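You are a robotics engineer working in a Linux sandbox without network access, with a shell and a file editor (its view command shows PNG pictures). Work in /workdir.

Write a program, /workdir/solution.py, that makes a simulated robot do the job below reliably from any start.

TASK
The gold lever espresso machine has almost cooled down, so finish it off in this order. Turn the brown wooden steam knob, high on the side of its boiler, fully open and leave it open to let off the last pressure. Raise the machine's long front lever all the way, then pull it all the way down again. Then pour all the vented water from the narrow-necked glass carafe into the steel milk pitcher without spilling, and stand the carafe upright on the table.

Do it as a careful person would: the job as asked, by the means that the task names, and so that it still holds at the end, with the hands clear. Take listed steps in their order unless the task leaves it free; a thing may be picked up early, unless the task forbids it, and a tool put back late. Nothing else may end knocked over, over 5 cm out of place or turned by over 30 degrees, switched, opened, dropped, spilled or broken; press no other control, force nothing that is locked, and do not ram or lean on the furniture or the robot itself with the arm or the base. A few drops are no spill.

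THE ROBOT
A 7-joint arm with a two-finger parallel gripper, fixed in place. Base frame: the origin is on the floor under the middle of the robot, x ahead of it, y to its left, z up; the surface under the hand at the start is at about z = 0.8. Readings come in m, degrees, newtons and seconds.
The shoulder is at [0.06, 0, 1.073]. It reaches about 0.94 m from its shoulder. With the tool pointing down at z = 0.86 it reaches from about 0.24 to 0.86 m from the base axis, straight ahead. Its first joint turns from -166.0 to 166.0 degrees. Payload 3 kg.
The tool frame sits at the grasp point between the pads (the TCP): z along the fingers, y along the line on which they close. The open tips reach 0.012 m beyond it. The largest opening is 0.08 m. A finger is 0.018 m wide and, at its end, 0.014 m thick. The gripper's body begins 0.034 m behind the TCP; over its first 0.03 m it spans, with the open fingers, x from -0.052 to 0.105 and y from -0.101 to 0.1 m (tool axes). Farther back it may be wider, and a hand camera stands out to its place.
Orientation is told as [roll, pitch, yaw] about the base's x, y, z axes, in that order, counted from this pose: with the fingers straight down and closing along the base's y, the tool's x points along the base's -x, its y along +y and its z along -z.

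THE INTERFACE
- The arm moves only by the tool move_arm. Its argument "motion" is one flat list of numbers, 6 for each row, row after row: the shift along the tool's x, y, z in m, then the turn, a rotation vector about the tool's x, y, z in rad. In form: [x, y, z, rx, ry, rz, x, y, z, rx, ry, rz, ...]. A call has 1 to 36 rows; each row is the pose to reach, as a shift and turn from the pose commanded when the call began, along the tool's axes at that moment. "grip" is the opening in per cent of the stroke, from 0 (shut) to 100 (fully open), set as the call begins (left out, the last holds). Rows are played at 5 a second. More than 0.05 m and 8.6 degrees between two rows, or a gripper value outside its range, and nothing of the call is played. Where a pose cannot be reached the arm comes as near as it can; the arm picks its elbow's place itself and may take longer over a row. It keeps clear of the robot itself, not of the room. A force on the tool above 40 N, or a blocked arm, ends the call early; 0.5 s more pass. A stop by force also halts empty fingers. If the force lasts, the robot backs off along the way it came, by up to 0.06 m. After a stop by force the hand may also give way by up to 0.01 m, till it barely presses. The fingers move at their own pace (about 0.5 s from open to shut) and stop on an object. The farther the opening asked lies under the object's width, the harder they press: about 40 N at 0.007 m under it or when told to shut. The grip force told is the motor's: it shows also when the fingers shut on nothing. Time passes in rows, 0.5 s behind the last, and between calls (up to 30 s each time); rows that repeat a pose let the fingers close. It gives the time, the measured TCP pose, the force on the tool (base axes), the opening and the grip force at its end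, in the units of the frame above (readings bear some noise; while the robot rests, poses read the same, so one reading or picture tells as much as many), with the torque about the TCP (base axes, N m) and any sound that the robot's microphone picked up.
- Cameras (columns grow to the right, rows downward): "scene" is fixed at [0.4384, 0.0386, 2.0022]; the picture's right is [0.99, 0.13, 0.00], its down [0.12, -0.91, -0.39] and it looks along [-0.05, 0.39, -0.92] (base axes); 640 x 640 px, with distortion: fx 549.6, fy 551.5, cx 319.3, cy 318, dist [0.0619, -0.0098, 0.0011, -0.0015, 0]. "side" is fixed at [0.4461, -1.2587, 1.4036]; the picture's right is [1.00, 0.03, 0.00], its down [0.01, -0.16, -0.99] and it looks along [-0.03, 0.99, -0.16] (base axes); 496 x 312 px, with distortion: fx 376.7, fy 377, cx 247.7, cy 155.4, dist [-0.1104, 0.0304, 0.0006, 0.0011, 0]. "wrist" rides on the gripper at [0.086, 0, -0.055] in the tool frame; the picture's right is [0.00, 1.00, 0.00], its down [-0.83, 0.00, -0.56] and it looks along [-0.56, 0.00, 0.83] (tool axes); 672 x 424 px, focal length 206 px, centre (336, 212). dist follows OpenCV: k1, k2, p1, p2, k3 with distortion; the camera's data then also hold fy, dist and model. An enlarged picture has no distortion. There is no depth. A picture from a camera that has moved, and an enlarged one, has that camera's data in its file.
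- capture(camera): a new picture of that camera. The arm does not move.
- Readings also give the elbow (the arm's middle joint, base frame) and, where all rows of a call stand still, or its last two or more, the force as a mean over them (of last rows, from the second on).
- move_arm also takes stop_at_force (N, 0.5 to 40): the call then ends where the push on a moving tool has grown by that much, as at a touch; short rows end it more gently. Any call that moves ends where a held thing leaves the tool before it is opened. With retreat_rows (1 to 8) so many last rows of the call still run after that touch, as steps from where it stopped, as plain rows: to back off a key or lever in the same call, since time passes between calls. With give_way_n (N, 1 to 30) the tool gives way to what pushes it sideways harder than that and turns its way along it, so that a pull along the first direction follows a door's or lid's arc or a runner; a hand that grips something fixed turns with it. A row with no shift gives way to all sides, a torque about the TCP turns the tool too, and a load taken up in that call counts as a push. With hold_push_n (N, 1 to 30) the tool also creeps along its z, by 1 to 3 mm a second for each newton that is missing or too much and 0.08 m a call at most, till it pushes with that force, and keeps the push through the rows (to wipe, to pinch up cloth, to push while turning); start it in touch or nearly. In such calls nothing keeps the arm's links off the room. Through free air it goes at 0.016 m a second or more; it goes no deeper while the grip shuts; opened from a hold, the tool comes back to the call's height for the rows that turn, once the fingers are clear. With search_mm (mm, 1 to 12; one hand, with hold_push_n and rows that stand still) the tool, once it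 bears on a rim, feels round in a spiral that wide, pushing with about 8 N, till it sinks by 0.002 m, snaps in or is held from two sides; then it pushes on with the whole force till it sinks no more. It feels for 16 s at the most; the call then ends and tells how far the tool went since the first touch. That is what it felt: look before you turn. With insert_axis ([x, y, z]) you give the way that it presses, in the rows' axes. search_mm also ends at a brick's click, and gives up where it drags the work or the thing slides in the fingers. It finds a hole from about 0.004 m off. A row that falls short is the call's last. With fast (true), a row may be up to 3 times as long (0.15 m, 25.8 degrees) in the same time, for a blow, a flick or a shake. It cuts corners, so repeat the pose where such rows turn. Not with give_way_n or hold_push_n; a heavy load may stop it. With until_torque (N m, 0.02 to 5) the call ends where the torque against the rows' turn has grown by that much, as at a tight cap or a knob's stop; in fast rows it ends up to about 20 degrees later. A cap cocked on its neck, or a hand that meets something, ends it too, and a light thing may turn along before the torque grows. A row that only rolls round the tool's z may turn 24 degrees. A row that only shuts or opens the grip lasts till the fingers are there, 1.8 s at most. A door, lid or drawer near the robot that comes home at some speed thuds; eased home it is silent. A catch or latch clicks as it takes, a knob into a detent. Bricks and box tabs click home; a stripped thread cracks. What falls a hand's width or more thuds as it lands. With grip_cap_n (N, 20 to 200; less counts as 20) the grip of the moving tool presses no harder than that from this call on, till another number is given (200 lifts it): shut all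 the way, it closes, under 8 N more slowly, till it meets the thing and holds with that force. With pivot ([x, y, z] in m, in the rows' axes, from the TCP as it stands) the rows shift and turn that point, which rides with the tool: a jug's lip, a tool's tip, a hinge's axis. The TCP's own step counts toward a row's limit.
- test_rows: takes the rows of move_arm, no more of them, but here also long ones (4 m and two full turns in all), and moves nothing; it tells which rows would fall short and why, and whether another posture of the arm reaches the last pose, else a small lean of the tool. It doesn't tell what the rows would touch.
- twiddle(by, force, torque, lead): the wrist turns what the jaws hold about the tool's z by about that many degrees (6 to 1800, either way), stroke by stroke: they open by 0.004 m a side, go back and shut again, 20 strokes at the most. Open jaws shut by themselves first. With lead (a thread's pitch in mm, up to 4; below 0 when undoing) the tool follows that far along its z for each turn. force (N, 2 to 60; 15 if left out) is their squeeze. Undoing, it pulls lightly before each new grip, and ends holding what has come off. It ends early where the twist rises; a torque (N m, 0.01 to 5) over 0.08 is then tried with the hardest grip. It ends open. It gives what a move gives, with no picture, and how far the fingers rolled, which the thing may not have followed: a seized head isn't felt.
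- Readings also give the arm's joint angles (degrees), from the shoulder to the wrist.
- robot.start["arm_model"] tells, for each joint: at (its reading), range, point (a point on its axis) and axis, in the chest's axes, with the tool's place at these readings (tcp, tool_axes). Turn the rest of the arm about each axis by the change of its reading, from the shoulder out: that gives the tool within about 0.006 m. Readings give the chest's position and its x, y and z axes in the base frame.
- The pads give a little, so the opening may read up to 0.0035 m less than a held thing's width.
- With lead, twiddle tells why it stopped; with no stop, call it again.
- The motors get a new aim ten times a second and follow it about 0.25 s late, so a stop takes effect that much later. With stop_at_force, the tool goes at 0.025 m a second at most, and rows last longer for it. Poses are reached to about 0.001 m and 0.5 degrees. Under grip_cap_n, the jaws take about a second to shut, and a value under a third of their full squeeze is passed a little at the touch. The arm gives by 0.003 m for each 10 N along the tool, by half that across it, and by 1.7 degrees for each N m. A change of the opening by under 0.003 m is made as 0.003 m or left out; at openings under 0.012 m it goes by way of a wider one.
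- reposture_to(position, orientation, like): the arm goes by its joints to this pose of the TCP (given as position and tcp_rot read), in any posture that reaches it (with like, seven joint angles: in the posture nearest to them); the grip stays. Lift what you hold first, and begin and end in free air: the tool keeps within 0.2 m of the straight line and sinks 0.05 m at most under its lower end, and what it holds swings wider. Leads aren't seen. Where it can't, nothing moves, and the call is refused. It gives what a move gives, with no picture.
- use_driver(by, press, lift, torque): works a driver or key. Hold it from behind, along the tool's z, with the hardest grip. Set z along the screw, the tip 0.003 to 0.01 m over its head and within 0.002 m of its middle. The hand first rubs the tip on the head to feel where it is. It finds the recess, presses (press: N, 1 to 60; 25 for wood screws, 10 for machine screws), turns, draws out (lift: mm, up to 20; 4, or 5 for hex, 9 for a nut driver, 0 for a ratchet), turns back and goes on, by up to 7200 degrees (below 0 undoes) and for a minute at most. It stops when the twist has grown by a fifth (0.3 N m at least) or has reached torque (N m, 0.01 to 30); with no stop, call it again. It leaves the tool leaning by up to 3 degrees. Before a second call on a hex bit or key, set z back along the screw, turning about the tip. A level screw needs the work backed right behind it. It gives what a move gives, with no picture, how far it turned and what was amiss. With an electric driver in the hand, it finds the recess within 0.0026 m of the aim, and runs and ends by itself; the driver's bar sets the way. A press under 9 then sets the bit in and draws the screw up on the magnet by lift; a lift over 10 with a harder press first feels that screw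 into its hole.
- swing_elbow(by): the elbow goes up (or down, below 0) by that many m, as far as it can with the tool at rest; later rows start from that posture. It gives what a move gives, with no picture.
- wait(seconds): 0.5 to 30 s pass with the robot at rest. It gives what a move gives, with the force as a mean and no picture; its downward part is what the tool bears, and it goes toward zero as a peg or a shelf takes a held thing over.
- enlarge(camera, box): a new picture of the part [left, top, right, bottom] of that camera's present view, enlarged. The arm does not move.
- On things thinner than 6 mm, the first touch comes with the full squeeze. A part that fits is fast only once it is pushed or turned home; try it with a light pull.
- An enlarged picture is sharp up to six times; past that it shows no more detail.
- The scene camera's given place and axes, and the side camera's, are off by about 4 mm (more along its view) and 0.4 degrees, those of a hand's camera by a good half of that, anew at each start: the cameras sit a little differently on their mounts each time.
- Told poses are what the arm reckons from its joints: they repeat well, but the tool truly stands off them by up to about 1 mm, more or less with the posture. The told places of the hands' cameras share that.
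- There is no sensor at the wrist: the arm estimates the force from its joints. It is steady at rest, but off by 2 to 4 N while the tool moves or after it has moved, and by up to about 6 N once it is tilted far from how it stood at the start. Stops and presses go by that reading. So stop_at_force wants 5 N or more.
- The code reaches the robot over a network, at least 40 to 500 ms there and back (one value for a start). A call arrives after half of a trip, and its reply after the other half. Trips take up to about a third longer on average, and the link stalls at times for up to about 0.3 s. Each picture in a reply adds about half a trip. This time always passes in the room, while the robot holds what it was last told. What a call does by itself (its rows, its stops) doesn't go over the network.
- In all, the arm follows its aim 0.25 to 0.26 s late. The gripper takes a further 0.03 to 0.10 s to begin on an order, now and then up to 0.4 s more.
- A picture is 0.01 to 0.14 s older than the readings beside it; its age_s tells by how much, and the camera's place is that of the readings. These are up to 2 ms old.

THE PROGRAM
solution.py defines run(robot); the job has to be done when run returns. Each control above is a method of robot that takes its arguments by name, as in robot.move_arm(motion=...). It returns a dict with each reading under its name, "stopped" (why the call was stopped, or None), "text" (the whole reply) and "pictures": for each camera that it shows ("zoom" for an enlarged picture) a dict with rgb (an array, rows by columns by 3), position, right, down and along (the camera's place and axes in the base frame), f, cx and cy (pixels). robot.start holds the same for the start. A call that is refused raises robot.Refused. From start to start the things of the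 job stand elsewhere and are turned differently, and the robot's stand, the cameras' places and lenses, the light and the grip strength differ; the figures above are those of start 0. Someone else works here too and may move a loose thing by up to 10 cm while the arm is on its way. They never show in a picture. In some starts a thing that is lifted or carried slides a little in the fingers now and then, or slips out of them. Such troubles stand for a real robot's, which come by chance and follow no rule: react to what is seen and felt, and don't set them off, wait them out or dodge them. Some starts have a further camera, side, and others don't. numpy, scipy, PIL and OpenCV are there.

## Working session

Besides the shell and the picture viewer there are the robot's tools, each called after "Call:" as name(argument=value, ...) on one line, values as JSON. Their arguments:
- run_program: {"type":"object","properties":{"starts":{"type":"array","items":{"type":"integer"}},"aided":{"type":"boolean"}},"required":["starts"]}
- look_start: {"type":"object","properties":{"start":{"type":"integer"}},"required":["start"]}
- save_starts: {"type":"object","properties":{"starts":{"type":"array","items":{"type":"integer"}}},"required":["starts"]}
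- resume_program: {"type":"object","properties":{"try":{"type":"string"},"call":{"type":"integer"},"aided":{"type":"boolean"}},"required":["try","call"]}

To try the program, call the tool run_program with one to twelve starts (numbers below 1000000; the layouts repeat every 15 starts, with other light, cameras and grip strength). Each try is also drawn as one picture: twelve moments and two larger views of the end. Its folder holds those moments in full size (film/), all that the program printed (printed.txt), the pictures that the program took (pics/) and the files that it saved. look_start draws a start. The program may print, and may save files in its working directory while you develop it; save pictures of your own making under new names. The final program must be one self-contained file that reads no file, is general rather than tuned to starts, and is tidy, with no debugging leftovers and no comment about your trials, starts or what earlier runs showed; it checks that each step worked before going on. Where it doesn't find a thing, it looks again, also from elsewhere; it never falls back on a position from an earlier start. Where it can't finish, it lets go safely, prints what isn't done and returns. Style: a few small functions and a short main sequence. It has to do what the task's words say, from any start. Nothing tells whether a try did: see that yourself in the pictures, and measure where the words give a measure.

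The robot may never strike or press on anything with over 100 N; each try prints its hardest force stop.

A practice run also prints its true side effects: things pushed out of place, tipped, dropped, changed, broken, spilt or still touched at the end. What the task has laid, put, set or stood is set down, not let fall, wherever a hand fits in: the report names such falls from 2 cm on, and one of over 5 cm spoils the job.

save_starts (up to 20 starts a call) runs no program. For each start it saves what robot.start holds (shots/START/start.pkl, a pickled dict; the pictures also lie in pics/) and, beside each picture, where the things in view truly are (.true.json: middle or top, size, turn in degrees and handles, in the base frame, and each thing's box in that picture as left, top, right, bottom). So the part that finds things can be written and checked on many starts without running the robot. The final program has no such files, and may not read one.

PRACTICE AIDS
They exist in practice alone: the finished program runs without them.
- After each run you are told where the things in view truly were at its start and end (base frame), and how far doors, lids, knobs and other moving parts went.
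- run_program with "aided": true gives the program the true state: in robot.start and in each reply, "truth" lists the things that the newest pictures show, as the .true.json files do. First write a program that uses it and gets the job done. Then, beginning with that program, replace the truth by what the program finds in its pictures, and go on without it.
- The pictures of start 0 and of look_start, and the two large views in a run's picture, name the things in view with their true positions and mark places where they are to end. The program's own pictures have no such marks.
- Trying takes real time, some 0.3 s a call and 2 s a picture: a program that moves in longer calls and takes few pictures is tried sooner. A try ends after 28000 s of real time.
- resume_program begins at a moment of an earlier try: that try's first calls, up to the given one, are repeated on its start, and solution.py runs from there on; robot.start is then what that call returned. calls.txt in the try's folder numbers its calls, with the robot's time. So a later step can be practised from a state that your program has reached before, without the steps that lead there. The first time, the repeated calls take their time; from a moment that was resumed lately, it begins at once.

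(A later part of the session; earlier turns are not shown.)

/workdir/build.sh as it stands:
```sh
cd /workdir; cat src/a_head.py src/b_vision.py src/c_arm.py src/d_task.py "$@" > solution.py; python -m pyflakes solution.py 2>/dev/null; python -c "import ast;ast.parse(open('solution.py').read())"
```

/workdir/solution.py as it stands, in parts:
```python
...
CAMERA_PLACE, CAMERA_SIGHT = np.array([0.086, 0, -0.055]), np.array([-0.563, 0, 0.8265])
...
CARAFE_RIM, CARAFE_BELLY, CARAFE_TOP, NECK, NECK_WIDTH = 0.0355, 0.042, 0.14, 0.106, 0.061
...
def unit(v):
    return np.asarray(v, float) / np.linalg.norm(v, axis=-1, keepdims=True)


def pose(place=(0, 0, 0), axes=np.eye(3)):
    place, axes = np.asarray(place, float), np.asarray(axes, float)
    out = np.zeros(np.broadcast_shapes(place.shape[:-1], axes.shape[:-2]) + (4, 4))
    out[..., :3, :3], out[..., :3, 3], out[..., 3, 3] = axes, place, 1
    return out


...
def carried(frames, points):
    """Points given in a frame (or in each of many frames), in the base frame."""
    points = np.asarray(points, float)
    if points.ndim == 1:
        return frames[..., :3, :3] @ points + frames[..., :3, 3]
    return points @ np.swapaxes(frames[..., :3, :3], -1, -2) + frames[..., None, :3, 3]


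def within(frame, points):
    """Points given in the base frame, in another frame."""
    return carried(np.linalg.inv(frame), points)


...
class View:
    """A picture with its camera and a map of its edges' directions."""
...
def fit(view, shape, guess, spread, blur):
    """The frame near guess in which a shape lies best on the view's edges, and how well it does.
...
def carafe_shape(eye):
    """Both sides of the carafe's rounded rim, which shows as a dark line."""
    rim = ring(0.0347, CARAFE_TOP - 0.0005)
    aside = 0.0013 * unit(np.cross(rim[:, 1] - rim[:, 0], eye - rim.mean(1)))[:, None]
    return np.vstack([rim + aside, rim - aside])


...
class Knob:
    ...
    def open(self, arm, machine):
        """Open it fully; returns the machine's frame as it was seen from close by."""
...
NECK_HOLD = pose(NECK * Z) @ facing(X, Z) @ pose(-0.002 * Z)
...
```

Call:
resume_program(try="037_start142", call=221, aided=true)

```text
start 142: the program ran to its end; ended at 360 s after 9 calls; force stops 0; side effects: none; picture: runs/038_start142/film.png
truly, at the start (base frame, m): steam knob middle [0.636, 0.707, 1.028], turned to 0.0 degrees (shut 0.0, open 120.0); brew lever middle [0.337, 0.578, 1.048], turned to -0.0 degrees (shut 0.0, open 62.0); glass carafe middle [0.472, 0.266, 0.871], turned -13.0 degrees; milk pitcher middle [0.762, 0.434, 0.847], turned 33.0 degrees; wooden table top [0.812, 0.176, 0.8], turned -45.0 degrees
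truly, at the end (base frame, m): steam knob middle [0.637, 0.707, 1.028], turned to 120.0 degrees (shut 0.0, open 120.0); brew lever middle [0.338, 0.577, 1.048], turned to 0.1 degrees (shut 0.0, open 62.0); glass carafe middle [0.477, 0.266, 0.871], turned -14.0 degrees; milk pitcher middle [0.762, 0.434, 0.847], turned 33.0 degrees; wooden table top [0.812, 0.176, 0.8], turned -45.0 degrees; piston rod middle [0.468, 0.708, 1.072], slid to 0.0 (shut 0.0, open 0.036); gauge needle middle [0.47, 0.845, 1.102], turned to 0.3 degrees (shut 0.0, open 270.0); boiler cap middle [0.552, 0.792, 1.094], turned -45.0 degrees; portafilter middle [0.406, 0.713, 0.949], turned 176.0 degrees; steam wand middle [0.599, 0.675, 0.984], turned to -0.0 degrees (shut 0.0, open 55.0); measuring jug middle [0.184, 0.651, 0.872], turned -33.0 degrees
truly, parts that move: steam knob turns from 0 (shut) to 120 (open) degrees: 0 at the start, 0 to 120 on the way, 120 at the end; brew lever turns from 0 (shut) to 62 (open) degrees: -0 at the start, -0 to 62 on the way, 0.1 at the end; piston rod slides from 0 (shut) to 36 (open) mm: -0 at the start, -0 to 33.5 on the way, 0 at the end; steam wand turns from 0 (shut) to 55 (open) degrees: -0 at the start, -0 to -0 on the way, -0 at the end; dial turns from 0 (shut) to 355 (open) degrees: 0 at the start, 0 to 0 on the way, 0 at the end; basket box lid turns from 0 (shut) to 150 (open) degrees: -0 at the start, -0 to -0 on the way, -0 at the end; gauge needle turns from 0 (shut) to 270 (open) degrees: 0.3 at the start, 0.3 to 0.3 on the way, 0.3 at the end
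None [('steam knob', 120.0), ('brew lever', 0.1), ('glass carafe', None), ('milk pitcher', None), ('wooden table', None), ('piston rod', 0.0), ('gauge needle', 0.3), ('boiler cap', None), ('portafilter', None), ('steam wand', -0.0), ('measuring jug', None)]
```

```bash
cd /workdir && sh build.sh && cmp solution.py old/clean_v2.py && cmp solution.py runs/037_start141/solution.py && echo "clean file restored"
ls runs/037_start148/pics | tail -44 | tr '\n' ' '; echo; cat $(ls runs/037_start148/pics/*wrist.json | tail -1) | head -c 900; echo
cat > dev/slides.py <<'EOF'
import sys, glob, json, os, cv2, numpy as np
sys.path.insert(0, "/workdir")
from solution import *
CAM = pose(CAMERA_PLACE, np.column_stack([Y, np.cross(unit(CAMERA_SIGHT), Y), unit(CAMERA_SIGHT)]))
def load(path, mount):
    pic = json.load(open(path[:-4] + ".json"))
    pic = {k: (np.array(v) if isinstance(v, list) else v) for k, v in pic.items()}
    pic["rgb"] = cv2.imread(path)[..., ::-1].copy()
    v = View("wrist", pic, 0)
    tool = pose(v.eye, v.axes) @ np.linalg.inv(CAM)
    return View("wrist", pic, tool[:3, :3] @ mount), tool
for r in sorted(glob.glob("/workdir/runs/" + sys.argv[1])):
    W = sorted(glob.glob(r + "/pics/*wrist.png"))
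    for first in W[:3]:
        v, tool = load(first, np.zeros(3))
        f, sc = fit(v, finger_shape, tool, [0.003] * 3 + [0] * 3, 0.002)
        if sc > 0.35: break
    mount = -within(tool, f[:3, 3])
    hold, out = NECK_HOLD, []
    for p in W[-16:-1]:
        v, tool = load(p, mount)
        shape = lambda eye: within(hold, carafe_shape(carried(hold, eye)))
        slid, swung = (fit(v, shape, tool, [0.005, 0.0005, 0.002, 0, s, 0], 0.003) for s in (0, 7))
        seen, sc = swung if swung[1] > slid[1] + 0.06 else slid
        hold = hold @ np.linalg.inv(seen) @ tool
        out.append((1000 * within(hold, CARAFE_TOP * Z), np.degrees(Rotation.from_matrix((np.linalg.inv(NECK_HOLD) @ hold)[:3, :3]).magnitude()), sc))
    d = np.array([np.linalg.norm(o[0] - out[0][0]) for o in out])
    print(os.path.basename(r), "slide mm", np.round(d).astype(int), "swing", round(max(o[1] for o in out)), "min score %.2f" % min(o[2] for o in out))
EOF
python dev/slides.py '03[67]_*'
```

```text
clean file restored
167_wrist.json 167_wrist.png 168_zoom.json 168_zoom.png 169_scene.json 169_scene.png 172_wrist.json 172_wrist.png 174_wrist.json 174_wrist.png 176_wrist.json 176_wrist.png 180_wrist.json 180_wrist.png 182_wrist.json 182_wrist.png 184_wrist.json 184_wrist.png 187_wrist.json 187_wrist.png 189_wrist.json 189_wrist.png 191_wrist.json 191_wrist.png 193_wrist.json 193_wrist.png 196_wrist.json 196_wrist.png 198_wrist.json 198_wrist.png 200_wrist.json 200_wrist.png 202_wrist.json 202_wrist.png 204_wrist.json 204_wrist.png 207_wrist.json 207_wrist.png 209_wrist.json 209_wrist.png 214_wrist.json 214_wrist.png 232_wrist.json 232_wrist.png 
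{"position": [0.4534, -0.0291, 1.067], "right": [0.7048, 0.7094, -0.0], "down": [0.4015, -0.3989, -0.8245], "along": [-0.5849, 0.581, -0.566], "f": 206.1, "cx": 336.0, "cy": 212.0, "age_s": 0.118}
036_start129 slide mm [0 0 0 7 6 6 7 7 7 7 7 7 7 8 7] swing 0 min score 0.51
036_start130 slide mm [0 0 0 1 0 0 4 4 3 3 3 2 3 3 5] swing 3 min score 0.48
036_start131 slide mm [0 0 0 0 1 0 0 0 0 1 2 1 0 0 0] swing 0 min score 0.57
036_start132 slide mm [0 1 0 0 0 1 0 1 1 1 0 1 0 0 1] swing 0 min score 0.54
036_start133 slide mm [0 0 0 0 0 0 1 0 0 0 0 0 0 0 0] swing 0 min score 0.43
036_start134 slide mm [0 0 4 4 7 7 7 7 7 7 7 7 7 7 7] swing 0 min score 0.50
036_start135 slide mm [0 0 0 1 0 1 0 0 1 0 1 1 0 1 0] swing 0 min score 0.51
036_start136 slide mm [0 0 0 0 0 1 0 1 1 1 0 1 0 1 0] swing 0 min score 0.50
036_start137 slide mm [0 0 1 1 1 0 0 1 1 1 1 1 1 1 0] swing 0 min score 0.48
036_start138 slide mm [0 0 0 0 0 0 1 1 0 1 0 1 1 1 0] swing 0 min score 0.56
036_start139 slide mm [0 0 0 0 0 0 0 0 1 1 1 1 0 0 1] swing 0 min score 0.57
036_start140 slide mm [0 0 0 0 0 0 0 0 0 0 0 1 1 1 0] swing 0 min score 0.47
037_start141 slide mm [0 0 0 1 1 1 1 1 1 1 1 1 2 1 1] swing 0 min score 0.50
037_start142 slide mm [0 0 0 0 0 0 0 0 0 0 1 0 1 0 0] swing 0 min score 0.46
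037_start143 slide mm [0 1 0 4 4 4 6 6 7 7 8 7 7 7 8] swing 3 min score 0.54
037_start144 slide mm [0 0 0 0 1 1 0 0 1 1 0 1 1 1 1] swing 0 min score 0.50
037_start145 slide mm [0 0 0 0 1 0 0 0 1 1 0 1 1 1 0] swing 4 min score 0.42
037_start146 slide mm [0 0 1 1 1 1 1 1 1 0 0 1 1 1 0] swing 0 min score 0.59
037_start147 slide mm [0 0 0 0 0 0 0 0 0 0 0 0 0 1 1] swing 0 min score 0.54
037_start148 slide mm [0 2 0 1 1 0 1 0 0 0 1 0 0 0 0] swing 0 min score 0.40
037_start149 slide mm [0 1 1 0 1 0 1 1 1 1 1 1 1 1 1] swing 0 min score 0.51
037_start150 slide mm [0 0 0 0 0 1 1 0 0 0 0 0 1 1 1] swing 0 min score 0.54
037_start151 slide mm [0 0 1 1 0 0 0 0 0 0 0 0 0 0 0] swing 0 min score 0.48
037_start152 slide mm [0 0 2 0 0 0 0 0 0 0 0 1 0 0 0] swing 0 min score 0.45
```

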